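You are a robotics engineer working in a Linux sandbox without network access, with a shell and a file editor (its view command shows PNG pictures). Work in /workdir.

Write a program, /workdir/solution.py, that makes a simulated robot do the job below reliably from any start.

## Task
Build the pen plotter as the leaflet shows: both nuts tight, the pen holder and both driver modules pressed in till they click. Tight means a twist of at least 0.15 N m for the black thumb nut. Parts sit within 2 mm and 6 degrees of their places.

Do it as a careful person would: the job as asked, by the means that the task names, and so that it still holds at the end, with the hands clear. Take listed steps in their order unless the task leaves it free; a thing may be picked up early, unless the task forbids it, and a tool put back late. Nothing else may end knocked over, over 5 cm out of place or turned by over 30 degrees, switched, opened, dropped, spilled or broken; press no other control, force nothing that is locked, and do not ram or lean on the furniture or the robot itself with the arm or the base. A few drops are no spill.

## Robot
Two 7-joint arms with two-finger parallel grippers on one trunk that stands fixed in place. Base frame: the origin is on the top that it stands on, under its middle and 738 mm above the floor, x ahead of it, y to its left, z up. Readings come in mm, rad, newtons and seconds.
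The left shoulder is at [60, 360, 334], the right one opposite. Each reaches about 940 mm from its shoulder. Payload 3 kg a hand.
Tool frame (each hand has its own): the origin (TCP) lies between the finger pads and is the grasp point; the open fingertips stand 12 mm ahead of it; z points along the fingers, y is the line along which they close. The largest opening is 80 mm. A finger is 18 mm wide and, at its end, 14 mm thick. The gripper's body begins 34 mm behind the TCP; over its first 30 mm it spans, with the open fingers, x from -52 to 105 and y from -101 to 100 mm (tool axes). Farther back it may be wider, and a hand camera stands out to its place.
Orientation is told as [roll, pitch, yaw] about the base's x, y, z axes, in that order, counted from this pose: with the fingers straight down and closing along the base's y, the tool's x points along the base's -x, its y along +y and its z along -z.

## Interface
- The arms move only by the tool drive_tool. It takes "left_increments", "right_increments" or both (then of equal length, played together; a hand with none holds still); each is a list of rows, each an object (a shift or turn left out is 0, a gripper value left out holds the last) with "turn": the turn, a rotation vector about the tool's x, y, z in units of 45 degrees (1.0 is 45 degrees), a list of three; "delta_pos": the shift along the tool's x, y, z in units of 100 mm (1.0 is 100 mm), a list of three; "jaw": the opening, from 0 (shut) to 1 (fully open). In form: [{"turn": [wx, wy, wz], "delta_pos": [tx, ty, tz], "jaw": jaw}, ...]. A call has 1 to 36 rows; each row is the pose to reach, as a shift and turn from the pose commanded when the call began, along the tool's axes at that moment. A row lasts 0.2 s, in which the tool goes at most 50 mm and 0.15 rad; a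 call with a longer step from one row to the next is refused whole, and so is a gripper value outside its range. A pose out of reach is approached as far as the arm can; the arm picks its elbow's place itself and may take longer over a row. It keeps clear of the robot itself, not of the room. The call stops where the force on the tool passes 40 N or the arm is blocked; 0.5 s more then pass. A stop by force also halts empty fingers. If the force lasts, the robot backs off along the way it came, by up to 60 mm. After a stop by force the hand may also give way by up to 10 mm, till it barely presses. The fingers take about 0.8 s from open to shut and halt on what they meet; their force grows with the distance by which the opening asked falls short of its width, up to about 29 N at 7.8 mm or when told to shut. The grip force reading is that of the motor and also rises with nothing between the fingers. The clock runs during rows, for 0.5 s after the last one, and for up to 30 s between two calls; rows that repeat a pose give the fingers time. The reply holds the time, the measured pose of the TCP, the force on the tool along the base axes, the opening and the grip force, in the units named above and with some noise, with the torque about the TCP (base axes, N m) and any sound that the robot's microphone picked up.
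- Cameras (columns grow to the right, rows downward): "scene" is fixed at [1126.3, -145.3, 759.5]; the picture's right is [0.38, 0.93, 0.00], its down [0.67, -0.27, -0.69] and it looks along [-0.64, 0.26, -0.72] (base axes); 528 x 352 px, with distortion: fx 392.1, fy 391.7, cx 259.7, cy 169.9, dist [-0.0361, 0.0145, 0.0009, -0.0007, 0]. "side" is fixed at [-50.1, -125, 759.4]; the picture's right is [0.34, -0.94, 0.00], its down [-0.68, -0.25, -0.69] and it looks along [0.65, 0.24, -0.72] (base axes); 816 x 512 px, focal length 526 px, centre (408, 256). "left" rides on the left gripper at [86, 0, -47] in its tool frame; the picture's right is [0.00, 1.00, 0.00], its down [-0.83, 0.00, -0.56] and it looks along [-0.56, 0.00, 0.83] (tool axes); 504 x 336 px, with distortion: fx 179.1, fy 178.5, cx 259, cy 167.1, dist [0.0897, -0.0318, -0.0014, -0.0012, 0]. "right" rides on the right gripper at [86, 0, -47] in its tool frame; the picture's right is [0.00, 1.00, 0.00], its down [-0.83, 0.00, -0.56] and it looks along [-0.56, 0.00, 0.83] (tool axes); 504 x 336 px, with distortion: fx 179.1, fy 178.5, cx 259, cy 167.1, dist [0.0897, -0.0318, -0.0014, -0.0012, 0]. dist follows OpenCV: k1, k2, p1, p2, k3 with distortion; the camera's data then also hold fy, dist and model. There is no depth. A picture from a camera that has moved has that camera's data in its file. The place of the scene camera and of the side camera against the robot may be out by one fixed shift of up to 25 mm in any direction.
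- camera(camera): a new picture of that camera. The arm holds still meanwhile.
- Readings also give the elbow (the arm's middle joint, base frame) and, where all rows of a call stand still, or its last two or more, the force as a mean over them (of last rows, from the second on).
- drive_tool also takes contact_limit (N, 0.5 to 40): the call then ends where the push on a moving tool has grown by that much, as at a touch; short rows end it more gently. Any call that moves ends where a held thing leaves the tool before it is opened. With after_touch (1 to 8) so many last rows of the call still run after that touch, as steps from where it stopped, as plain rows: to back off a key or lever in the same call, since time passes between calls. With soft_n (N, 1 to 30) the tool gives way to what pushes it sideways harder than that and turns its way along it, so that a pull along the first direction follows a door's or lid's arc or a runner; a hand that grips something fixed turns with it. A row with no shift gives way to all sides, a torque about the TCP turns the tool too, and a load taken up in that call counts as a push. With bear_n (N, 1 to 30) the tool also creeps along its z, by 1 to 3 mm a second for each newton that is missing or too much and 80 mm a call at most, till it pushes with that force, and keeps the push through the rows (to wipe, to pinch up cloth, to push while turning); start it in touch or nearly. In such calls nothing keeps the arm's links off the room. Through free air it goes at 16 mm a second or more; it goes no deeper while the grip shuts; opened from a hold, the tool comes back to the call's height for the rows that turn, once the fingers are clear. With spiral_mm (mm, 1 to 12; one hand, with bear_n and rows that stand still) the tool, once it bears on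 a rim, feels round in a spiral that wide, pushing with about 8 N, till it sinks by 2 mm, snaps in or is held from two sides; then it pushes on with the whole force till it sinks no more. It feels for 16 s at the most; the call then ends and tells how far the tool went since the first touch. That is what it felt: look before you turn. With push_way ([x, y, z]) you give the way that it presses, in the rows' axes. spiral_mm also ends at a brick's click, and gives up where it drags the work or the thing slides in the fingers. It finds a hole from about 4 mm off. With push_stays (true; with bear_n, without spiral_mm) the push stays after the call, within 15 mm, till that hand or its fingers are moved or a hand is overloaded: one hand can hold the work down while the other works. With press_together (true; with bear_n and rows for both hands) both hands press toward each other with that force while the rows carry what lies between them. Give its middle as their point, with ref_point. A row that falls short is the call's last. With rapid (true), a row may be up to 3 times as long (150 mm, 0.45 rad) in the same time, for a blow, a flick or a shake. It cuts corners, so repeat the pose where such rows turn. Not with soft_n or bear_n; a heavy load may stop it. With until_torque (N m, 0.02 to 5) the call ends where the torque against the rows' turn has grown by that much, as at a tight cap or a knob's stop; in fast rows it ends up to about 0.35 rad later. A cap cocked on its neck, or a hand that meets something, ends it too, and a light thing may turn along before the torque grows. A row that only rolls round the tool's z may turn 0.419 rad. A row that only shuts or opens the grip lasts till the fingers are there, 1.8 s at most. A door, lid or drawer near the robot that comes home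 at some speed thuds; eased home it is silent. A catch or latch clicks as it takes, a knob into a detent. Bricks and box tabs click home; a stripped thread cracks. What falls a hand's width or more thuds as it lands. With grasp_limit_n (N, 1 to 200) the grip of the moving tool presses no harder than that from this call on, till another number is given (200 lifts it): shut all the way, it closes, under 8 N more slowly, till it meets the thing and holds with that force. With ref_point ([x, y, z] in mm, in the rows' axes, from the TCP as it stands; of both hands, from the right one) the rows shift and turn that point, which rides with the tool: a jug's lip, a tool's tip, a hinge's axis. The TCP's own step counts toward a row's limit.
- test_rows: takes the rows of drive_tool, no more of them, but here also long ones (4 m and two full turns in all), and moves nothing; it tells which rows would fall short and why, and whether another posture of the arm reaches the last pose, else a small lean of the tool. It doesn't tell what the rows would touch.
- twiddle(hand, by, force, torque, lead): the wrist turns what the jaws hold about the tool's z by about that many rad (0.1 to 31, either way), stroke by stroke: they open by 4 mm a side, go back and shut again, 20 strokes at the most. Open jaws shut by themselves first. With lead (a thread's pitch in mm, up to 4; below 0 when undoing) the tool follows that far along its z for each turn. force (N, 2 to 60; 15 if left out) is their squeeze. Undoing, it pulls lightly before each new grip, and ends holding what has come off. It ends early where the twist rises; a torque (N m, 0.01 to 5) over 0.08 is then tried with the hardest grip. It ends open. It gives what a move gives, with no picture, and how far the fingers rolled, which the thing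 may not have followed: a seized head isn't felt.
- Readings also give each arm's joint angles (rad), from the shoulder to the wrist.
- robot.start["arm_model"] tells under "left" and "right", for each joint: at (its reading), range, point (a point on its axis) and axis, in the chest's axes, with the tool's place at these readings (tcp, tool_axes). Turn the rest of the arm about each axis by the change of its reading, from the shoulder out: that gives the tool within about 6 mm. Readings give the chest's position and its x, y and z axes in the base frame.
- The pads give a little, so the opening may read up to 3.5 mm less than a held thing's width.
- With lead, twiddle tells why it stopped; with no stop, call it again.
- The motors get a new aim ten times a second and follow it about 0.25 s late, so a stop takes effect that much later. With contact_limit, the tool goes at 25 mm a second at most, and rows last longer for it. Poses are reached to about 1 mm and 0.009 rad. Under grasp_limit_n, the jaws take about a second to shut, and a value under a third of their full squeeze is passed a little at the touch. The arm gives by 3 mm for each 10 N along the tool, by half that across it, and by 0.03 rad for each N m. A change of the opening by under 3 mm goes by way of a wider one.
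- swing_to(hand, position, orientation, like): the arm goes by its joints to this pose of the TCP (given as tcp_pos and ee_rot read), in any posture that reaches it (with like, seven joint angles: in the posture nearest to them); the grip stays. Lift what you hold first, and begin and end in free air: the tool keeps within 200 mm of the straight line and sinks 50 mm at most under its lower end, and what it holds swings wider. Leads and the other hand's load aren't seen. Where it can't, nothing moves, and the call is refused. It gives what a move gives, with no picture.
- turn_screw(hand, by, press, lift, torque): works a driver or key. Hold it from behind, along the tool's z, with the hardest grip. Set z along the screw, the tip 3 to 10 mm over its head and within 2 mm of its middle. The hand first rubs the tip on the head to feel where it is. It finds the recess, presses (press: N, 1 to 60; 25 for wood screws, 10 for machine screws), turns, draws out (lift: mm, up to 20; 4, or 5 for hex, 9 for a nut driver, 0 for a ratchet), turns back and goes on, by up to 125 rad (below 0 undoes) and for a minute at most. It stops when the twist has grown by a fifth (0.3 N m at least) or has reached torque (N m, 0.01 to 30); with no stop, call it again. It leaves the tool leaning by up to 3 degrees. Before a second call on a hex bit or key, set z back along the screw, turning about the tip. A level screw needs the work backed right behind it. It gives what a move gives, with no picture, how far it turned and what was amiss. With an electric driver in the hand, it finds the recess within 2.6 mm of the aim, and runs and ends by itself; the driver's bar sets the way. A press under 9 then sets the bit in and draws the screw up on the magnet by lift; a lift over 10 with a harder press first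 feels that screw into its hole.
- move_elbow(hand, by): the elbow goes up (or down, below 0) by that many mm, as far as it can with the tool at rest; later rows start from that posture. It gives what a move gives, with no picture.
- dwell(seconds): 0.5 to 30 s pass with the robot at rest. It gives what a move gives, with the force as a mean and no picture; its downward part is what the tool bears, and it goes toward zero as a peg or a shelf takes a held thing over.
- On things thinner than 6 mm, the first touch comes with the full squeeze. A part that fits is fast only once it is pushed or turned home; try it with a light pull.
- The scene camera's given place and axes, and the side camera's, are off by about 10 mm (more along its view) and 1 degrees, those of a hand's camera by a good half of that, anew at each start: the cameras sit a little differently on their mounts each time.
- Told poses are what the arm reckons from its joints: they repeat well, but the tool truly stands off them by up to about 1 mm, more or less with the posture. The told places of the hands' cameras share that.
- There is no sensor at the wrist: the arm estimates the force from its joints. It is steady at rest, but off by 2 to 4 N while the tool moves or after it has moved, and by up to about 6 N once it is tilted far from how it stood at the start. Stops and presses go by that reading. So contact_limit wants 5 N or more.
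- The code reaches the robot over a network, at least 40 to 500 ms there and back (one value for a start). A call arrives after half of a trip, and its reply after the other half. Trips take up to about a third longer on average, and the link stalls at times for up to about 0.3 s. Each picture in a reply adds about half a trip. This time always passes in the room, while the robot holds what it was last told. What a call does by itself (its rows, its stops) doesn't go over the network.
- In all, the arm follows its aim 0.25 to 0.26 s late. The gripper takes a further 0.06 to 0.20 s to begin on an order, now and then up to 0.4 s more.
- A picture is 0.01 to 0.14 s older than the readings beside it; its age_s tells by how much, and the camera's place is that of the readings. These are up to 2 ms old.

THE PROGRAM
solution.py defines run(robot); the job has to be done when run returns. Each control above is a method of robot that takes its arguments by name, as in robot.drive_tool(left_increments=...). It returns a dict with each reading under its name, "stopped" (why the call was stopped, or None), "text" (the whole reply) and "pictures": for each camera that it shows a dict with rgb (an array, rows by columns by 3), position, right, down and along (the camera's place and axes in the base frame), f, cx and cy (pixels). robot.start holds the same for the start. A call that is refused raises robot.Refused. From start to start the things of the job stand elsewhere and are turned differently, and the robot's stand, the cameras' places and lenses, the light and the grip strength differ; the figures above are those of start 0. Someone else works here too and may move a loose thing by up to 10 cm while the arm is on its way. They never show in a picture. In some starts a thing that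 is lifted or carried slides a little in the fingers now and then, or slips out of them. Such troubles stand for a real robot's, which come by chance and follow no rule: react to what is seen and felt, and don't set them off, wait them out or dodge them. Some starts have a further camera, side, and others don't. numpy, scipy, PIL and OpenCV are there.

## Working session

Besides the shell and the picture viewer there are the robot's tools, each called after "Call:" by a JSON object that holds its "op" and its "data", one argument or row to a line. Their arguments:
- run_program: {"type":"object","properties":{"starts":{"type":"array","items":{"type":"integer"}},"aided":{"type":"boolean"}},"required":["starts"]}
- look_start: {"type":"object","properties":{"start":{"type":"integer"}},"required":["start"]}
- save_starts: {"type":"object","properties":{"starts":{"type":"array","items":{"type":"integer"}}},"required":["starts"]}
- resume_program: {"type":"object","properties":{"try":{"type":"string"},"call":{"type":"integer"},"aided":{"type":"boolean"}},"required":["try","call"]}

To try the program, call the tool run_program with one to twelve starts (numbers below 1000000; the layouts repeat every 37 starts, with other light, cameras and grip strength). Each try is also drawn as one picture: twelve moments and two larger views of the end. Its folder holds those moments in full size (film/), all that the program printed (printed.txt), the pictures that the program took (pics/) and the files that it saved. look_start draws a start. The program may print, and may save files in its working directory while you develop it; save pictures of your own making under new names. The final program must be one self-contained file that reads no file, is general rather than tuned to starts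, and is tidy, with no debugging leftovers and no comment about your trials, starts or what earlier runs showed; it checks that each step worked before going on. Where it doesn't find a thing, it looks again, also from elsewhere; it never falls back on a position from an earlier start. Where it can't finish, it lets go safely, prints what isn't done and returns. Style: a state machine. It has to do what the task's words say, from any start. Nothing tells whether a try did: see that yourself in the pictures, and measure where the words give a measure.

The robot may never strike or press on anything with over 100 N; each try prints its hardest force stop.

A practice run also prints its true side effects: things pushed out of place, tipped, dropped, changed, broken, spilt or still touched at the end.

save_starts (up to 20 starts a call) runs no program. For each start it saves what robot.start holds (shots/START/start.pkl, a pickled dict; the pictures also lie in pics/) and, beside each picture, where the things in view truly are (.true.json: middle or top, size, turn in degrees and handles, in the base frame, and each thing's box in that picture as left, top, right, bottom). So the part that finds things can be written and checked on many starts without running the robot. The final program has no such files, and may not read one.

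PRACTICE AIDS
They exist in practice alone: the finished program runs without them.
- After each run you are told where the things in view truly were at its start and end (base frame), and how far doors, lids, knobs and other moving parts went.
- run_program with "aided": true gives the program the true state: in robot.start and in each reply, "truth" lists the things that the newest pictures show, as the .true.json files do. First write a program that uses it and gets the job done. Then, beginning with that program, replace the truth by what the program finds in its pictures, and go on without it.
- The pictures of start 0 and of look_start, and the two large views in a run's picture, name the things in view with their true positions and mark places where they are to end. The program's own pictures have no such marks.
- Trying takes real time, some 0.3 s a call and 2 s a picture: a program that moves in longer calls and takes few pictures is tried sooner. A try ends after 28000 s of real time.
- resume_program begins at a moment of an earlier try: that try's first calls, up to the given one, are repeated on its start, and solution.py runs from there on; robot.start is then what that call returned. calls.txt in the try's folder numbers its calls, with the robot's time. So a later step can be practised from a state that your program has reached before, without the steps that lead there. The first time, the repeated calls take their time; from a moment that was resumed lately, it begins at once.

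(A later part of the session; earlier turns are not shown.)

```bash
cd /workdir && ls && ls src dev runs && wc -l src/* dev/*.py && cat src/a_geometry.py src/b_shape.py
```

```text
dev
pics
runs
shots
solution.py
src
start0
v
dev:
cam.py
crop.py
hooks.py
lib0.py
m1.pkl
m1.py
m2.py
m3.pkl
m3.py
m4.py
meas.py
mont.py
truth.py
x1.py

runs:
003_start1
004_start0
005_start0
006_start0
007_start0
008_start0
009_start0
009_start1
009_start11
009_start13
009_start2
009_start5
009_start7
009_start9

src:
a_geometry.py
b_shape.py
d_fit.py
e_arm.py
   76 src/a_geometry.py
  108 src/b_shape.py
  179 src/d_fit.py
  119 src/e_arm.py
   16 dev/cam.py
    9 dev/crop.py
   39 dev/hooks.py
   38 dev/lib0.py
   18 dev/m1.py
   15 dev/m2.py
   95 dev/m3.py
   12 dev/m4.py
   40 dev/meas.py
    9 dev/mont.py
    7 dev/truth.py
   19 dev/x1.py
  799 total
import itertools
import re

import cv2
import numpy as np
from scipy import ndimage
from scipy.spatial import cKDTree
from scipy.spatial.transform import Rotation

# ----------------------------------------------------------------------------
# Poses: 4 x 4 matrices, lengths in mm, angles in degrees unless said otherwise
# ----------------------------------------------------------------------------

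X, Y, Z = np.eye(3)
inv = np.linalg.inv
norm = np.linalg.norm


def frame(rotation, origin=(0, 0, 0)):
    T = np.eye(4)
    T[:3, :3], T[:3, 3] = rotation, origin
    return T


def pose(x=0, y=0, z=0, yaw=0, pitch=0, roll=0):
    return frame(Rotation.from_euler('xyz', [roll, pitch, yaw], degrees=True).as_matrix(), (x, y, z))


def from_twist(twist):
    """The pose of a shift (mm) followed by a rotation vector (rad)."""
    return frame(Rotation.from_rotvec(twist[3:]).as_matrix(), twist[:3])


def to_twist(T):
    return np.r_[T[:3, 3], Rotation.from_matrix(T[:3, :3]).as_rotvec()]


def apply(T, points):
    return np.asarray(points, float) @ T[:3, :3].T + T[:3, 3]


def shifted(T, shift):
    return frame(T[:3, :3], T[:3, 3] + shift)


def raised(T, height):
    return shifted(T, Z * height)


def yaw_of(T):
    return np.degrees(np.arctan2(T[1, 0], T[0, 0]))


def lean_of(T):
    return np.degrees(np.arccos(np.clip(T[2, 2], -1, 1)))


def wrap(angle):
    return (angle + 180) % 360 - 180


def apart(A, B):
    """Distance and angle between two poses."""
    twist = to_twist(inv(A) @ B)
    return norm(twist[:3]), np.degrees(norm(twist[3:]))


def between(A, B, share):
    return A @ from_twist(to_twist(inv(A) @ B) * share)


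def spread(shift, turn):
    """Standard deviations of a pose: three shifts (mm) and three turns (degrees)."""
    return np.r_[np.broadcast_to(shift, 3), np.radians(np.broadcast_to(turn, 3))]


# ----------------------------------------------------------------------------
# Shapes: boxes and round bars, with the edges that a picture shows of them
# ----------------------------------------------------------------------------

EDGE_STEP = 1.5


class Shape:
    def __init__(self):
        self.boxes = np.zeros((0, 2, 3))
        self.bars = []
        self.points = np.zeros((0, 3))
        self.tangents = np.zeros((0, 3))

    def line(self, a, b, trim=1.5):
        a, b = np.array(a, float), np.array(b, float)
        length = norm(b - a)
        if length > 2 * trim + 1:
            steps = np.linspace(trim, length - trim, int(length / EDGE_STEP + 0.37))
            self._add_edge(a + np.outer(steps / length, b - a), (b - a) / length)
        return self

    def rectangle(self, x, y, z, width, depth):
        corners = [(x + i * width / 2, y + j * depth / 2, z) for i, j in ((-1, -1), (1, -1), (1, 1), (-1, 1))]
        for k in range(4):
            self.line(corners[k - 1], corners[k])
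        return self

    def circle(self, x, y, z, diameter):
        angles = np.linspace(0, 2 * np.pi, max(16, int(np.pi * diameter / EDGE_STEP)), endpoint=False)
        cos, sin, nil = np.cos(angles), np.sin(angles), 0 * angles
        self._add_edge(np.c_[cos, sin, nil] * diameter / 2 + (x, y, z), np.c_[-sin, cos, nil])
        return self

    def solid(self, x, y, foot, top, width, depth):
        corners = [(x - width / 2, y - depth / 2, foot), (x + width / 2, y + depth / 2, top)]
        self.boxes = np.concatenate([self.boxes, [corners]])
        return self

    def outline(self, x, y, foot, top, width, depth, foot_edge):
        self.rectangle(x, y, top, width, depth)
        if foot_edge:
            self.rectangle(x, y, foot, width, depth)
        return self

    def block(self, x, y, foot, top, width, depth, foot_edge=True):
        return self.solid(x, y, foot, top, width, depth).outline(x, y, foot, top, width, depth, foot_edge)

    def pocket(self, x, y, foot, top, width, depth, wall, mouth):
        """Four walls round a hollow whose visible rim lies `mouth` under their top."""
        for side in (-1, 1):
            self.solid(x + side * (width - wall) / 2, y, foot, top - mouth, wall, depth)
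            self.solid(x, y + side * (depth - wall) / 2, foot, top - mouth, width, wall)
            self.solid(x + side * (width - 1) / 2, y, foot, top, 1, depth)
            self.solid(x, y + side * (depth - 1) / 2, foot, top, width, 1)
        self.rectangle(x, y, top - mouth, width - 2 * wall, depth - 2 * wall)
        return self.outline(x, y, foot, top, width, depth, True)

    def bar(self, start, axis, length, diameter):
        """A cylinder from `start` along the axis with that index."""
        self.bars.append((np.array(start, float), axis, length, diameter / 2))
        return self

    def _add_edge(self, points, tangents):
        self.points = np.vstack([self.points, points])
        self.tangents = np.vstack([self.tangents, np.broadcast_to(tangents, points.shape)])

    def edges(self, eye):
        """Points and tangents of all edges, the flanks of the bars as seen from `eye` included."""
        points, tangents = [self.points], [self.tangents]
        for start, axis, length, radius in self.bars:
            along = np.eye(3)[axis]
            toward = (eye - start) * (1 - along)
            distance = norm(toward)
            if distance < radius + 2:
                continue
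            toward /= distance
            cos = radius / distance
            steps = np.linspace(1, length - 1, max(2, int(length / EDGE_STEP + 0.37)))
            for side in (-1, 1):
                flank = radius * (cos * toward + side * np.sqrt(1 - cos * cos) * np.cross(along, toward))
                points.append(start + flank + np.outer(steps, along))
                tangents.append(np.tile(along, (len(steps), 1)))
        return np.vstack(points), np.vstack(tangents)

    def hides(self, eye, points, margin):
        """Which of the points are hidden from `eye` by this shape, grown by `margin`."""
        rays = points - eye
        rays = np.where(np.abs(rays) < 1e-9, 1e-9, rays)
        ends = 1 - max(0.5, 3 * margin) / norm(rays, axis=1)
        a = (self.boxes[:, None, 0] - margin - eye) / rays
        b = (self.boxes[:, None, 1] + margin - eye) / rays
        enter, leave = np.minimum(a, b).max(2), np.maximum(a, b).min(2)
        hidden = (np.maximum(enter, 0) < np.minimum(leave, ends)).any(0)
        for start, axis, length, radius in self.bars:
            across = [k for k in range(3) if k != axis]
            offset, flat = (eye - start)[across], rays[:, across]
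            square = (flat * flat).sum(1)
            middle = -(flat @ offset) / square
            half = middle ** 2 - (offset @ offset - (radius + margin) ** 2) / square
            half = np.sqrt(np.maximum(half, 0))
            a = (start[axis] - margin - eye[axis]) / rays[:, axis]
            b = (start[axis] + length + margin - eye[axis]) / rays[:, axis]
            enter, leave = np.maximum(middle - half, np.minimum(a, b)), np.minimum(middle + half, np.maximum(a, b))
            hidden |= np.maximum(enter, 0) < np.minimum(leave, ends)
        return hidden
```

```bash
cd /workdir && cat src/d_fit.py src/e_arm.py dev/hooks.py dev/x1.py
```

```text
# ----------------------------------------------------------------------------
# Measuring: shapes are fitted to the edges in the pictures
# ----------------------------------------------------------------------------

PIXEL_SPREAD = 1.0
LEAST_EDGE = 5.0


class Unknown:
    """A pose that is being estimated, with its prior; a spread of 0 holds that axis fixed."""

    def __init__(self, prior, deviations, start=None):
        self.prior = prior.copy()
        self.T = (prior if start is None else start).copy()
        self.deviations = np.maximum(deviations, 1e-6)
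        self.error = self.deviations


def chained(links):
    """The product of a chain of poses and unknowns, and the frame of each unknown in it."""
    T, frames = np.eye(4), []
    for link in links:
        T = T @ (link.T if isinstance(link, Unknown) else link)
        if isinstance(link, Unknown):
            frames.append((link, T))
    return T, frames


class View:
    """A picture, its lens, and the chain of poses that leads to its camera."""

    def __init__(self, picture):
        self.rgb = picture['rgb'].astype(np.float32)
        self.height, self.width = self.rgb.shape[:2]
        self.focal = np.array([picture['f'], picture.get('fy', picture['f'])])
        self.centre = np.array([picture['cx'], picture['cy']])
        self.distortion = np.array(picture.get('dist', np.zeros(5)), float)
        axes = np.column_stack([picture['right'], picture['down'], picture['along']])
        self.told = frame(Rotation.from_matrix(axes).as_matrix(), picture['position'])
        self.links = [self.told]
        self.tool = None
        self.blockers = []

    @property
    def camera(self):
        return chained(self.links)[0]

    def pixels(self, points):
        """Pixel of each point (camera frame), and whether it lies in the picture."""
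        depth = np.maximum(points[..., 2], 1e-3)
        x, y = points[..., 0] / depth, points[..., 1] / depth
        k1, k2, p1, p2, k3 = self.distortion
        r2 = np.minimum(x * x + y * y, 3.0)
        radial = 1 + r2 * (k1 + r2 * (k2 + r2 * k3))
        bent = np.stack([x * radial + 2 * p1 * x * y + p2 * (r2 + 2 * x * x),
                         y * radial + p1 * (r2 + 2 * y * y) + 2 * p2 * x * y], -1)
        uv = bent * self.focal + self.centre
        inside = (r2 < 3.0) & (uv > 4).all(-1) & (uv < (self.width - 5, self.height - 5)).all(-1)
        return uv, inside

    def project(self, points):
        return self.pixels(apply(inv(self.camera), points))

    def sample(self, image, uv):
        uv = np.clip(uv, -1e3, 1e4).astype(np.float32)
        return cv2.remap(image, uv[..., 0], uv[..., 1], cv2.INTER_CUBIC, borderMode=cv2.BORDER_REPLICATE)


class Sight:
    """One shape, placed by a chain of poses, in one view; `others` (shape, chain) may hide it."""

    def __init__(self, view, shape, links, others=()):
        self.view, self.shape, self.links, self.others = view, shape, links, list(others)

    def to_camera(self):
        return inv(self.view.camera) @ chained(self.links)[0]

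    def choose_edges(self):
        """Keeps the edge points that the view shows, clear of each other."""
        M = self.to_camera()
        eye = inv(M)[:3, 3]
        points, tangents = self.shape.edges(eye)
        uv, inside = self.view.pixels(apply(M, points))
        way = self.view.pixels(apply(M, points + 0.2 * tangents))[0] - uv
        keep = np.flatnonzero(inside & (norm(way, axis=1) > 0.04))
        keep = keep[~self.shape.hides(eye, points[keep], -0.15)]
        for shape, links in self.others + self.view.blockers:
            N = inv(chained(links)[0]) @ chained(self.links)[0]
            keep = keep[~shape.hides(apply(N, eye), apply(N, points[keep]), 0.4)]
        uv, way = uv[keep], way[keep] / norm(way[keep], axis=1)[:, None]
        normals = np.c_[-way[:, 1], way[:, 0]]
        clear = np.ones(len(keep), bool)
        if len(keep):
            i, j = cKDTree(uv).query_pairs(3.0, output_type='ndarray').T
            gap = np.abs(((uv[j] - uv[i]) * normals[i]).sum(1))
            crowded = (gap > 0.6) & (gap < 2.2) & (np.abs((way[i] * way[j]).sum(1)) > 0.95)
            clear[np.r_[i[crowded], j[crowded]]] = False
        self.chosen = keep[clear]
        self.points, self.normals = points[self.chosen], normals[clear]

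    def match(self, reach):
        """Finds for each edge point the picture's edge within `reach` pixels across it."""
        self.choose_edges()
        self.found, self.strength = np.zeros((0, 2)), np.zeros(0)
        if not len(self.points):
            return
        uv = self.view.pixels(apply(self.to_camera(), self.points))[0]
        steps = np.arange(-reach - 1, reach + 1.01, 0.5)
        across = uv[:, None] + steps[:, None] * self.normals[:, None]
        along = self.normals[:, None, ::-1] * (1, -1)
        profile = sum(self.view.sample(self.view.rgb, across + k * along) for k in (-1, 0, 1)) / 3
        slope = norm(profile[:, 2:] - profile[:, :-2], axis=2)
        left, middle, right = slope[:, :-2], slope[:, 1:-1], slope[:, 2:]
        steps = steps[2:-2]
        merit = np.sqrt(middle) * ((middle >= left) & (middle > right)) * np.exp(-(steps / reach) ** 2)
        best = np.arange(len(uv)), merit.argmax(1)
        fine = 0.25 * (right - left)[best] / np.maximum((2 * middle - left - right)[best], 1e-3)
        self.found = uv + (steps[best[1]] + np.clip(fine, -0.25, 0.25))[:, None] * self.normals
        self.strength = np.where(merit[best] > 0, middle[best], 0)

    def misfit(self, points=None):
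        uv = self.view.pixels(apply(self.to_camera(), self.points if points is None else points))[0]
        return ((uv - self.found) * self.normals).sum(1)

    def weights(self, misfit, scale):
        trust = np.clip((self.strength - LEAST_EDGE) / (3 * LEAST_EDGE), 0, 1)
        return trust / (1 + (misfit / scale) ** 2) ** 2 / PIXEL_SPREAD ** 2

    def gradients(self):
        """The misfit, and its derivative by the twist of each unknown that takes part."""
        T, movers = chained(self.links)
        misfit = self.misfit()
        slope = np.stack([self.misfit(self.points + 0.01 * axis) - misfit for axis in np.eye(3)], 1) / 0.01
        derivatives = []
        for sign, frames in ((1, movers), (-1, chained(self.view.links)[1])):
            for unknown, F in frames:
                N = inv(F) @ T
                g = sign * slope @ N[:3, :3].T
                derivatives.append((unknown, np.hstack([g, np.cross(apply(N, self.points), g)])))
        return misfit, derivatives

    def agreeing(self):
        """The number of edge points that lie on an edge of the picture."""
        return int(((np.abs(self.misfit()) < 0.8) & (self.strength > LEAST_EDGE)).sum()) if len(self.points) else 0


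def agreement(sights):
    return sum(s.agreeing() for s in sights) / max(20, sum(len(s.points) for s in sights))


def fit(sights, unknowns, reaches=(5, 3, 2, 1.5)):
    """Robust least squares over the unknowns; gives the share of edge points that agree."""
    slot = {id(u): slice(6 * k, 6 * k + 6) for k, u in enumerate(unknowns)}
    deviations = np.concatenate([u.deviations for u in unknowns])
    for reach in reaches:
        for sight in sights:
            sight.match(reach)
        for scale in (0.8 * reach, 0.5 * reach, 0.4 * reach):
            H = np.eye(len(deviations))
            b = np.concatenate([to_twist(inv(u.T) @ u.prior) for u in unknowns]) / deviations
            for sight in sights:
                if len(sight.points):
                    misfit, derivatives = sight.gradients()
                    J = np.zeros((len(misfit), len(deviations)))
                    for unknown, derivative in derivatives:
                        if id(unknown) in slot:
                            J[:, slot[id(unknown)]] += derivative * unknown.deviations
                    weighted = J.T * sight.weights(misfit, scale)
                    H += weighted @ J
                    b -= weighted @ misfit
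            step = np.linalg.solve(H, b) * deviations
            for u in unknowns:
                u.T = u.T @ from_twist(step[slot[id(u)]])
    errors = np.sqrt(np.diag(inv(H))) * deviations
    for u in unknowns:
        u.error = errors[slot[id(u)]]
    return agreement(sights)


# ----------------------------------------------------------------------------
# The arms
# ----------------------------------------------------------------------------

DOWN = frame(np.diag([-1.0, 1.0, -1.0]))
CAMERA = frame(np.column_stack([(0, 1, 0), (-0.82646, 0, -0.56299), (-0.56299, 0, 0.82646)]), (86, 0, -47))
FULL_OPEN = 80.0
MOST_ROWS = 36
LIMIT_MARGIN = 0.06


class Trouble(Exception):
    """A step didn't go as planned; the state machine decides what to do about it."""


def hand_pose(x, y, z, yaw=0, pitch=0):
    """A tool pose, counted from fingers down; a positive pitch lifts the hand's camera."""
    return pose(x, y, z, yaw, pitch) @ DOWN


def camera_at(x, y, z, yaw, pitch):
    """The tool pose that puts the hand's camera at a place."""
    tool = hand_pose(x, y, z, yaw, pitch)
    return shifted(tool, -tool[:3, :3] @ CAMERA[:3, 3])


def heading_of(tool):
    return np.degrees(np.arctan2(-tool[0, 1], tool[1, 1]))


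class Arm:
    def __init__(self, robot, side):
        self.robot, self.side = robot, side
        model = robot.start['arm_model'][side]
        chest = frame(np.array(robot.start['chest axes']).T, robot.start['chest position'])
        self.model_joints = np.array(model['at'])
        self.limits = np.array(model['range'])
        self.model_points = apply(chest, model['point'])
        self.model_axes = np.array([chest[:3, :3] @ axis / norm(axis) for axis in np.array(model['axis'])])
        self.model_tool = chest @ frame(Rotation.from_matrix(np.array(model['tool_axes']).T).as_matrix(), model['tcp'])
        self.shoulder = self.model_points[0]
        self.sense = np.sign(self.model_axes[0, 2])
        self.mount = Unknown(np.eye(4), spread((6, 6, 9), 0.7))
        self.calibrated = False
        self.read(robot.start)

    def read(self, reply):
        def reading(name):
            return np.array(reply[f'{self.side}_{name}'], float)
        self.tool = frame(Rotation.from_euler('xyz', reading('ee_rot')).as_matrix(), reading('tcp_pos')) @ DOWN
        self.joints, self.force = reading('joint angles'), reading('ft_force')
        self.torque, self.gap = reading('wrist_torque'), float(reading('finger_gap'))
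        return reply

    def kinematics(self, joints):
        """The tool's pose, and a point and the direction of each joint's axis."""
        turns = Rotation.from_rotvec(self.model_axes * (joints - self.model_joints)[:, None]).as_matrix()
        T, points, axes = np.eye(4), [], []
        for turn, point, axis in zip(turns, self.model_points, self.model_axes):
            points.append(apply(T, point))
            axes.append(T[:3, :3] @ axis)
            T = T @ frame(turn, point - turn @ point)
        return T @ self.model_tool, np.array(points), np.array(axes)

    def elbow_side(self, points):
        """How far the elbow stands out of the upright plane through shoulder and wrist, and that plane's normal."""
        normal = np.cross(Z, points[5] - self.shoulder)
        normal *= np.sign(self.shoulder[1]) / norm(normal)
        return (points[3] - self.shoulder) @ normal, normal

    def posture(self, tool, seed=None):
        """Joint angles that reach a pose with the elbow as upright as may be, or None."""
        wrist = apply(tool, (0, 0, -207)) - self.shoulder
        if norm(wrist) > 810:
            return None
        low, high = self.limits[:, 0] + LIMIT_MARGIN, self.limits[:, 1] - LIMIT_MARGIN
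        if seed is None:
            bearing = np.degrees(np.arctan2(wrist[1], wrist[0]))
            middle = np.degrees(self.limits[6].mean())
            roll = middle + wrap(self.sense * (bearing - heading_of(tool)) - middle)
            seed = np.array([np.radians(self.sense * bearing), 0.4, 0, 2.0, 0, 0.75, np.radians(roll)])
        joints = np.clip(seed, low, high)
        for _ in range(40):
            reached, points, axes = self.kinematics(joints)
            side, normal = self.elbow_side(points)
            turn = Rotation.from_matrix(tool[:3, :3] @ reached[:3, :3].T).as_rotvec()
            error = np.r_[tool[:3, 3] - reached[:3, 3], 200 * turn, -0.02 * side]
            elbow = np.cross(axes, points[3] - points) @ normal * (np.arange(7) < 3)
            J = np.vstack([np.cross(axes, reached[:3, 3] - points).T, 200 * axes.T, 0.02 * elbow])
            pull = J.T @ error
            J = J * ~(((joints <= low) & (pull < 0)) | ((joints >= high) & (pull > 0)))
            step = np.linalg.solve(J.T @ J + (4 + norm(error[:6])) * np.eye(7), J.T @ error)
            step *= min(1, 0.4 / (np.abs(step).max() + 1e-9))
            joints = np.clip(joints + step, low, high)
            if np.abs(step).max() < 2e-3:
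                break
        distance, angle = apart(self.kinematics(joints)[0], tool)
        return joints if distance < 1.5 and angle < 0.7 and -190 < side < 70 and joints[3] > 0.52 else None

    def rows(self, path, step, hold=0, opening=None):
        """Rows that lead from the present pose through the poses of `path`."""
        poses, last = [], self.tool
        for goal in path:
            distance, angle = apart(last, goal)
            count = max(1, int(np.ceil(distance / step)), int(np.ceil(angle / min(7.5, step / 2))))
            poses += [between(last, goal, k / count) for k in range(1, count + 1)]
            last = goal
        return poses + [last] * hold

    def increments(self, poses, opening=None):
        twists = [to_twist(inv(self.tool) @ T) for T in poses]
        jaw = {} if opening is None else {'jaw': float(np.clip(opening / FULL_OPEN, 0, 1))}
        return {f'{self.side}_increments': [
            {'delta_pos': (t[:3] / 100).tolist(), 'turn': (t[3:] / (np.pi / 4)).tolist(), **jaw} for t in twists]}

    def drive(self, poses, opening=None, **options):
        return self.read(self.robot.drive_tool(**self.increments(poses, opening), **options))


import os as _os, time as _time, pickle as _pickle
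np.set_printoptions(precision=2, suppress=True, linewidth=200)
_LOG = open('log.txt', 'w')
def log(*a):
    print(*a, file=_LOG, flush=True)
class Spy:
    def __init__(self, robot):
        self.robot, self.start, self.Refused = robot, robot.start, robot.Refused
        self.n, self.shots, self.t0 = 0, 0, _time.time()
        self.tape = open('tape.pkl', 'wb')
        self.keep('start', {}, robot.start)
    def keep(self, name, kw, rep):
        slim = rep
        if isinstance(rep, dict):
            slim = dict(rep)
            slim['pictures'] = {c: {k: v for k, v in p.items() if k != 'rgb'} for c, p in rep.get('pictures', {}).items()}
        _pickle.dump((name, kw, slim), self.tape); self.tape.flush()
    def __getattr__(self, name):
        def call(**kw):
            self.n += 1
            brief = {k: (len(v) if k.endswith('increments') else np.round(v, 2).tolist() if isinstance(v, (list, float)) else v) for k, v in kw.items()}
            try:
                rep = getattr(self.robot, name)(**kw)
            except self.Refused as e:
                log('  #%d %s %s REFUSED %s' % (self.n, name, brief, e)); self.keep(name, kw, str(e)); raise
            self.keep(name, kw, rep)
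            side = kw.get('hand') or ('right' if 'right_increments' in kw else 'left')
            extra = [l for l in rep['text'].split('\n') if not l.startswith(('left_', 'right_', 'chest', 'time', 'left joints', 'right joints', 'taken'))]
            if name == 'camera':
                self.shots += 1; log('  #%d camera %s shot %d' % (self.n, kw['camera'], self.shots))
            elif side + '_tcp_pos' in rep:
                log('  #%d t=%.0f/%.0f %s %s' % (self.n, rep['time'], _time.time() - self.t0, name[:5], str(brief).replace("'", '').replace('_increments', '')), rep[side + '_tcp_pos'], np.degrees(rep[side + '_ee_rot']).round(1).tolist(), 'F', rep[side + '_ft_force'], 'Tz', rep[side + '_wrist_torque'][2], 'gap', rep[side + '_finger_gap'], rep[side + '_grasp_force'], 'elb', np.round(rep[side + '_elbow']).astype(int).tolist(), 'j7', rep[side + '_joint angles'][6], *extra)
            else:
                log('  #%d %s' % (self.n, name), *extra)
            return rep
        return call
_run = run
def run(robot):
    return _run(Spy(robot))
def run(robot):
    L,R=Arm(robot,'left'),Arm(robot,'right')
    def go(a,T,step=45,hold=2,**k): return a.drive(a.rows([T],step,hold),**k)
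    go(R,hand_pose(450,-480,330),hold=0)
    go(L,raised(L.tool,380-L.tool[2,3]),hold=0)
    go(L,hand_pose(600,150,380),hold=0)
    for v in [(650,110,270,0,0),(720,170,260,-90,10),(520,200,260,-90,10),(330,190,260,-90,10),(420,110,260,-170,10),(330,100,260,-5,10),(520,40,260,60,5)]:
        T=camera_at(*v); q=L.posture(T)
        go(L,T); log(q,L.joints)
        robot.camera(camera='left')
    if abs(robot.start['left_tcp_pos'][0]-530.4)<0.3 and abs(robot.start['left_tcp_pos'][1]-455.8)<0.3:
        T=hand_pose(540,120,160,-90)
        go(L,T)
        for hold in (0,0,2,2): go(L,T,hold=hold)
        for k in range(6): go(L,raised(L.tool,-3),hold=0,step=3)
        for d in (0.2,0.2,0.2,-0.2,-0.2,-0.5,0.5,0.5,1,-1): go(L,shifted(L.tool,(d,0,0)),hold=1)
        for d in (0.2,0.2,0.2,-0.2,-0.2,-0.5,0.5,0.5,1,-1): go(L,shifted(L.tool,(0,d,0)),hold=1)
        for k in range(3):
            go(L,T); go(L,T); go(L,raised(T,-20),step=4,contact_limit=6)
```

```bash
cd /workdir && cut -c1-420 runs/009_start0/log.txt | tail -90
```

```text
  #1 t=4/4 drive {right: 10} [449.8, -479.5, 329.7] [0.0, 0.0, 0.0] F [0.5, 2.2, -1.0] Tz -0.07 gap 80.0 0.2 elb [-7, -400, 651] j7 -0.136
  #2 t=5/5 drive {left: 2} [530.5, 455.8, 380.6] [0.0, -0.1, 0.0] F [0.6, -1.8, 0.2] Tz -0.07 gap 80.0 0.0 elb [66, 361, 661] j7 -0.201
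  #3 t=8/8 drive {left: 7} [599.4, 150.9, 379.8] [0.0, 0.0, 0.0] F [0.6, -2.6, -1.0] Tz -0.22 gap 80.0 0.0 elb [157, 328, 644] j7 0.386
  #4 t=11/11 drive {left: 7} [736.5, 109.0, 222.0] [0.0, 0.0, 0.0] F [-0.4, 1.0, 0.3] Tz -0.2 gap 80.0 0.0 elb [310, 299, 535] j7 0.452
[ 0.35  0.64  0.    1.42 -0.    1.08  0.35] [ 0.15  0.66  0.27  1.41 -0.18  1.09  0.45]
  #5 camera left shot 1
  #6 t=15/16 drive {left: 15} [719.7, 93.1, 199.4] [0.0, 9.8, -90.0] F [1.2, -1.9, -2.5] Tz 0.04 gap 80.0 0.0 elb [324, 302, 518] j7 -0.906
[ 0.42  0.68 -0.    1.4  -0.17  1.13 -1.07] [ 0.08  0.74  0.47  1.38 -0.5   1.2  -0.91]
  #7 camera left shot 2
  #8 t=18/20 drive {left: 7} [520.1, 124.5, 199.0] [-0.2, 10.0, -90.1] F [1.6, -2.9, 0.1] Tz -0.1 gap 80.0 0.2 elb [183, 323, 634] j7 -0.836
[ 0.54  0.14 -0.02  2.25 -0.2   0.85 -0.92] [-0.08  0.17  0.6   2.24 -0.32  0.87 -0.84]
  #9 camera left shot 3
  #10 t=20/23 drive {left: 7} [330.2, 113.3, 198.5] [0.1, 10.0, -90.1] F [0.3, -1.2, -1.1] Tz -0.15 gap 80.0 0.2 elb [11, 314, 654] j7 -0.878
[ 0.79 -0.26 -0.01  2.72 -0.17  0.81 -0.66] [ 0.14 -0.33  0.68  2.72  0.11  0.81 -0.88]
  #11 camera left shot 4
  #12 t=24/27 drive {left: 13} [344.2, 96.4, 199.0] [-0.4, 10.1, -169.9] F [0.2, -1.4, 0.6] Tz 0.06 gap 80.0 0.1 elb [22, 337, 658] j7 -2.135
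[ 0.77 -0.29 -0.    2.8  -0.28  0.54 -1.96] [ 0.37 -0.31  0.45  2.81 -0.03  0.53 -2.13]
  #13 camera left shot 5
  #14 t=31/34 drive {left: 24} [406.0, 93.0, 198.0] [-0.2, 10.1, -4.9] F [0.9, -0.5, 0.1] Tz -0.01 gap 80.0 0.0 elb [110, 312, 653] j7 0.426
[ 0.59 -0.05  0.04  2.48  0.12  0.86  0.46] [ 0.01 -0.05  0.62  2.48  0.16  0.87  0.43]
  #15 camera left shot 6
  #16 t=34/38 drive {left: 11} [561.1, 110.6, 205.8] [-0.2, 5.0, 59.9] F [-1.4, -1.1, -0.6] Tz 0.1 gap 80.0 0.1 elb [204, 329, 625] j7 1.517
[0.43 0.2  0.01 2.16 0.12 0.79 1.41] [-0.07  0.23  0.53  2.16 -0.04  0.78  1.52]
  #17 camera left shot 7
  #18 t=40/45 drive {left: 22} [539.5, 120.3, 160.6] [-0.4, 0.1, -89.8] F [0.3, -2.6, -0.7] Tz -0.06 gap 80.0 0.1 elb [229, 360, 614] j7 -0.836
  #19 t=41/46 drive {left: 1} [540.4, 119.7, 159.6] [0.1, -0.1, -90.3] F [0.9, -1.9, -0.3] Tz -0.13 gap 80.0 0.0 elb [229, 360, 614] j7 -0.838
  #20 t=42/47 drive {left: 1} [540.2, 119.8, 160.7] [0.1, -0.1, -90.3] F [1.0, -1.4, -0.9] Tz -0.11 gap 80.0 0.2 elb [228, 360, 614] j7 -0.84
  #21 t=43/48 drive {left: 3} [539.6, 120.4, 160.0] [0.3, 0.3, -89.8] F [0.4, -1.9, -2.2] Tz -0.09 gap 80.0 0.0 elb [228, 359, 614] j7 -0.822
  #22 t=45/50 drive {left: 3} [540.5, 119.9, 160.0] [-0.4, 0.1, -89.8] F [1.2, -1.4, -1.4] Tz -0.02 gap 80.0 0.1 elb [230, 360, 613] j7 -0.833
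  #23 t=46/51 drive {left: 1} [540.6, 120.1, 157.1] [-0.3, 0.1, -89.8] F [0.2, -0.9, -1.6] Tz -0.06 gap 80.0 0.1 elb [233, 364, 611] j7 -0.815
  #24 t=47/52 drive {left: 1} [540.4, 119.9, 153.8] [-0.3, 0.1, -89.8] F [0.1, -0.5, -1.3] Tz 0.06 gap 80.0 0.1 elb [235, 364, 610] j7 -0.81
  #25 t=48/53 drive {left: 1} [540.6, 119.0, 150.9] [-0.3, 0.1, -89.8] F [-0.4, -0.8, -0.9] Tz 0.03 gap 80.0 0.0 elb [237, 364, 608] j7 -0.803
  #26 t=49/54 drive {left: 1} [540.4, 119.3, 147.7] [-0.4, 0.1, -89.8] F [0.1, -1.5, -0.1] Tz -0.06 gap 80.0 0.0 elb [239, 364, 607] j7 -0.798
  #27 t=50/55 drive {left: 1} [540.3, 119.3, 145.0] [-0.4, 0.1, -89.8] F [-0.7, -0.8, 0.3] Tz -0.02 gap 80.0 0.0 elb [241, 364, 606] j7 -0.792
  #28 t=51/55 drive {left: 1} [540.3, 119.8, 142.2] [-0.4, 0.1, -89.7] F [0.0, -0.1, 0.0] Tz 0.06 gap 80.0 0.0 elb [243, 364, 605] j7 -0.789
  #29 t=52/57 drive {left: 2} [540.3, 119.8, 142.2] [-0.4, 0.1, -89.8] F [0.4, 0.2, 0.2] Tz -0.04 gap 80.0 0.1 elb [243, 364, 605] j7 -0.789
  #30 t=54/58 drive {left: 2} [540.3, 119.8, 142.1] [-0.4, 0.1, -89.8] F [0.7, 0.3, 0.1] Tz -0.07 gap 80.0 0.1 elb [243, 364, 605] j7 -0.789
  #31 t=55/59 drive {left: 2} [540.3, 119.8, 142.1] [-0.4, 0.1, -89.8] F [0.6, 0.4, -0.1] Tz -0.04 gap 80.0 0.2 elb [243, 364, 605] j7 -0.789
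  #32 t=56/60 drive {left: 2} [540.2, 119.8, 142.2] [-0.4, 0.1, -89.8] F [0.9, 0.1, -0.1] Tz -0.05 gap 80.0 0.1 elb [243, 364, 605] j7 -0.789
  #33 t=57/62 drive {left: 2} [540.2, 119.8, 142.1] [-0.4, 0.1, -89.8] F [0.6, 0.0, 0.0] Tz -0.02 gap 80.0 0.0 elb [243, 364, 605] j7 -0.789
  #34 t=59/63 drive {left: 2} [540.3, 119.8, 142.1] [-0.4, 0.1, -89.8] F [1.1, -0.1, -0.1] Tz -0.06 gap 80.0 0.0 elb [243, 364, 605] j7 -0.789
  #35 t=60/64 drive {left: 2} [540.2, 119.8, 142.1] [-0.4, 0.1, -89.8] F [1.0, 0.3, -0.3] Tz -0.06 gap 80.0 0.1 elb [243, 364, 605] j7 -0.789
  #36 t=61/65 drive {left: 2} [540.3, 119.8, 142.2] [-0.4, 0.1, -89.8] F [1.0, 0.3, -0.3] Tz -0.07 gap 80.0 0.0 elb [243, 364, 605] j7 -0.789
  #37 t=62/66 drive {left: 2} [541.2, 119.3, 142.2] [-0.4, 0.1, -89.8] F [1.0, 0.2, -0.4] Tz -0.2 gap 80.0 0.1 elb [244, 364, 604] j7 -0.787
  #38 t=64/67 drive {left: 2} [541.2, 119.3, 142.2] [-0.4, 0.1, -89.8] F [0.8, 0.1, -0.4] Tz -0.22 gap 80.0 0.0 elb [244, 364, 604] j7 -0.787
  #39 t=65/68 drive {left: 2} [541.2, 119.3, 142.2] [-0.4, 0.1, -89.8] F [0.6, 0.2, -0.3] Tz -0.2 gap 80.0 0.1 elb [244, 364, 604] j7 -0.787
  #40 t=66/69 drive {left: 2} [540.3, 120.9, 141.9] [-0.4, 0.1, -89.8] F [0.7, 0.5, -0.2] Tz -0.15 gap 80.0 0.0 elb [243, 365, 605] j7 -0.791
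  #41 t=67/70 drive {left: 2} [540.5, 120.4, 141.9] [-0.4, 0.1, -89.8] F [-0.2, -0.7, -0.1] Tz -0.11 gap 80.0 0.0 elb [243, 365, 604] j7 -0.789
  #42 t=68/71 drive {left: 2} [540.5, 120.4, 141.9] [-0.4, 0.1, -89.8] F [-0.1, -0.7, -0.2] Tz -0.09 gap 80.0 0.2 elb [243, 365, 604] j7 -0.789
  #43 t=70/73 drive {left: 2} [540.5, 120.4, 141.9] [-0.4, 0.1, -89.8] F [-0.3, -0.8, -0.3] Tz -0.08 gap 80.0 0.1 elb [243, 365, 604] j7 -0.789
  #44 t=71/74 drive {left: 2} [540.3, 119.0, 142.2] [-0.3, 0.1, -89.8] F [0.1, -0.5, -0.8] Tz -0.08 gap 80.0 0.0 elb [243, 364, 604] j7 -0.787
  #45 t=72/74 drive {left: 2} [540.6, 120.3, 141.9] [-0.4, 0.1, -89.8] F [0.0, -0.7, -0.5] Tz -0.09 gap 80.0 0.1 elb [243, 365, 604] j7 -0.789
  #46 t=73/76 drive {left: 2} [540.6, 120.3, 141.9] [-0.4, 0.1, -89.8] F [0.0, -0.7, -0.6] Tz -0.09 gap 80.0 0.0 elb [243, 365, 604] j7 -0.789
  #47 t=75/77 drive {left: 2} [541.0, 121.1, 141.8] [-0.4, 0.1, -89.8] F [0.0, -0.9, -0.2] Tz -0.18 gap 80.0 0.0 elb [243, 365, 604] j7 -0.791
  #48 t=76/78 drive {left: 2} [540.8, 120.1, 141.7] [-0.4, 0.1, -89.8] F [0.1, -0.8, -1.1] Tz -0.21 gap 80.0 0.2 elb [243, 364, 604] j7 -0.789
  #49 t=77/79 drive {left: 3} [539.2, 120.2, 160.0] [0.1, -0.1, -90.3] F [0.0, -0.3, -1.6] Tz -0.08 gap 80.0 0.1 elb [229, 363, 614] j7 -0.831
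  #50 t=79/80 drive {left: 3} [540.3, 119.9, 159.8] [0.1, -0.1, -89.8] F [-0.7, -0.1, -1.0] Tz -0.08 gap 80.0 0.0 elb [230, 363, 613] j7 -0.822
  #51 t=81/82 drive {left: 7, contact_limit: 6} [540.3, 120.4, 140.2] [0.1, -0.1, -89.8] F [-0.6, -1.3, -0.1] Tz 0.07 gap 80.0 0.0 elb [243, 364, 605] j7 -0.785
  #52 t=82/84 drive {left: 3} [539.8, 120.0, 159.9] [-0.3, 0.1, -90.3] F [-2.0, -0.4, -0.8] Tz -0.05 gap 80.0 0.0 elb [230, 362, 613] j7 -0.834
  #53 t=84/85 drive {left: 3} [540.4, 119.6, 159.8] [0.1, -0.1, -89.8] F [-3.0, 0.0, 0.2] Tz -0.07 gap 80.0 0.2 elb [230, 362, 613] j7 -0.824
  #54 t=86/87 drive {left: 7, contact_limit: 6} [539.9, 120.1, 140.5] [0.1, -0.1, -89.8] F [-2.8, -0.8, 0.3] Tz 0.03 gap 80.0 0.1 elb [242, 363, 605] j7 -0.787
  #55 t=87/89 drive {left: 3} [539.9, 120.1, 160.2] [-0.3, 0.0, -90.3] F [-3.1, -1.1, -0.8] Tz -0.1 gap 80.0 0.1 elb [230, 362, 613] j7 -0.836
  #56 t=89/91 drive {left: 3} [540.0, 120.3, 159.9] [0.1, 0.2, -90.0] F [-1.4, 0.4, -0.1] Tz -0.14 gap 80.0 0.0 elb [229, 361, 613] j7 -0.824
  #57 t=91/93 drive {left: 7, contact_limit: 6} [540.4, 119.6, 140.0] [0.1, 0.2, -90.0] F [-0.4, -1.4, -1.3] Tz -0.09 gap 80.0 0.1 elb [243, 362, 604] j7 -0.785
```

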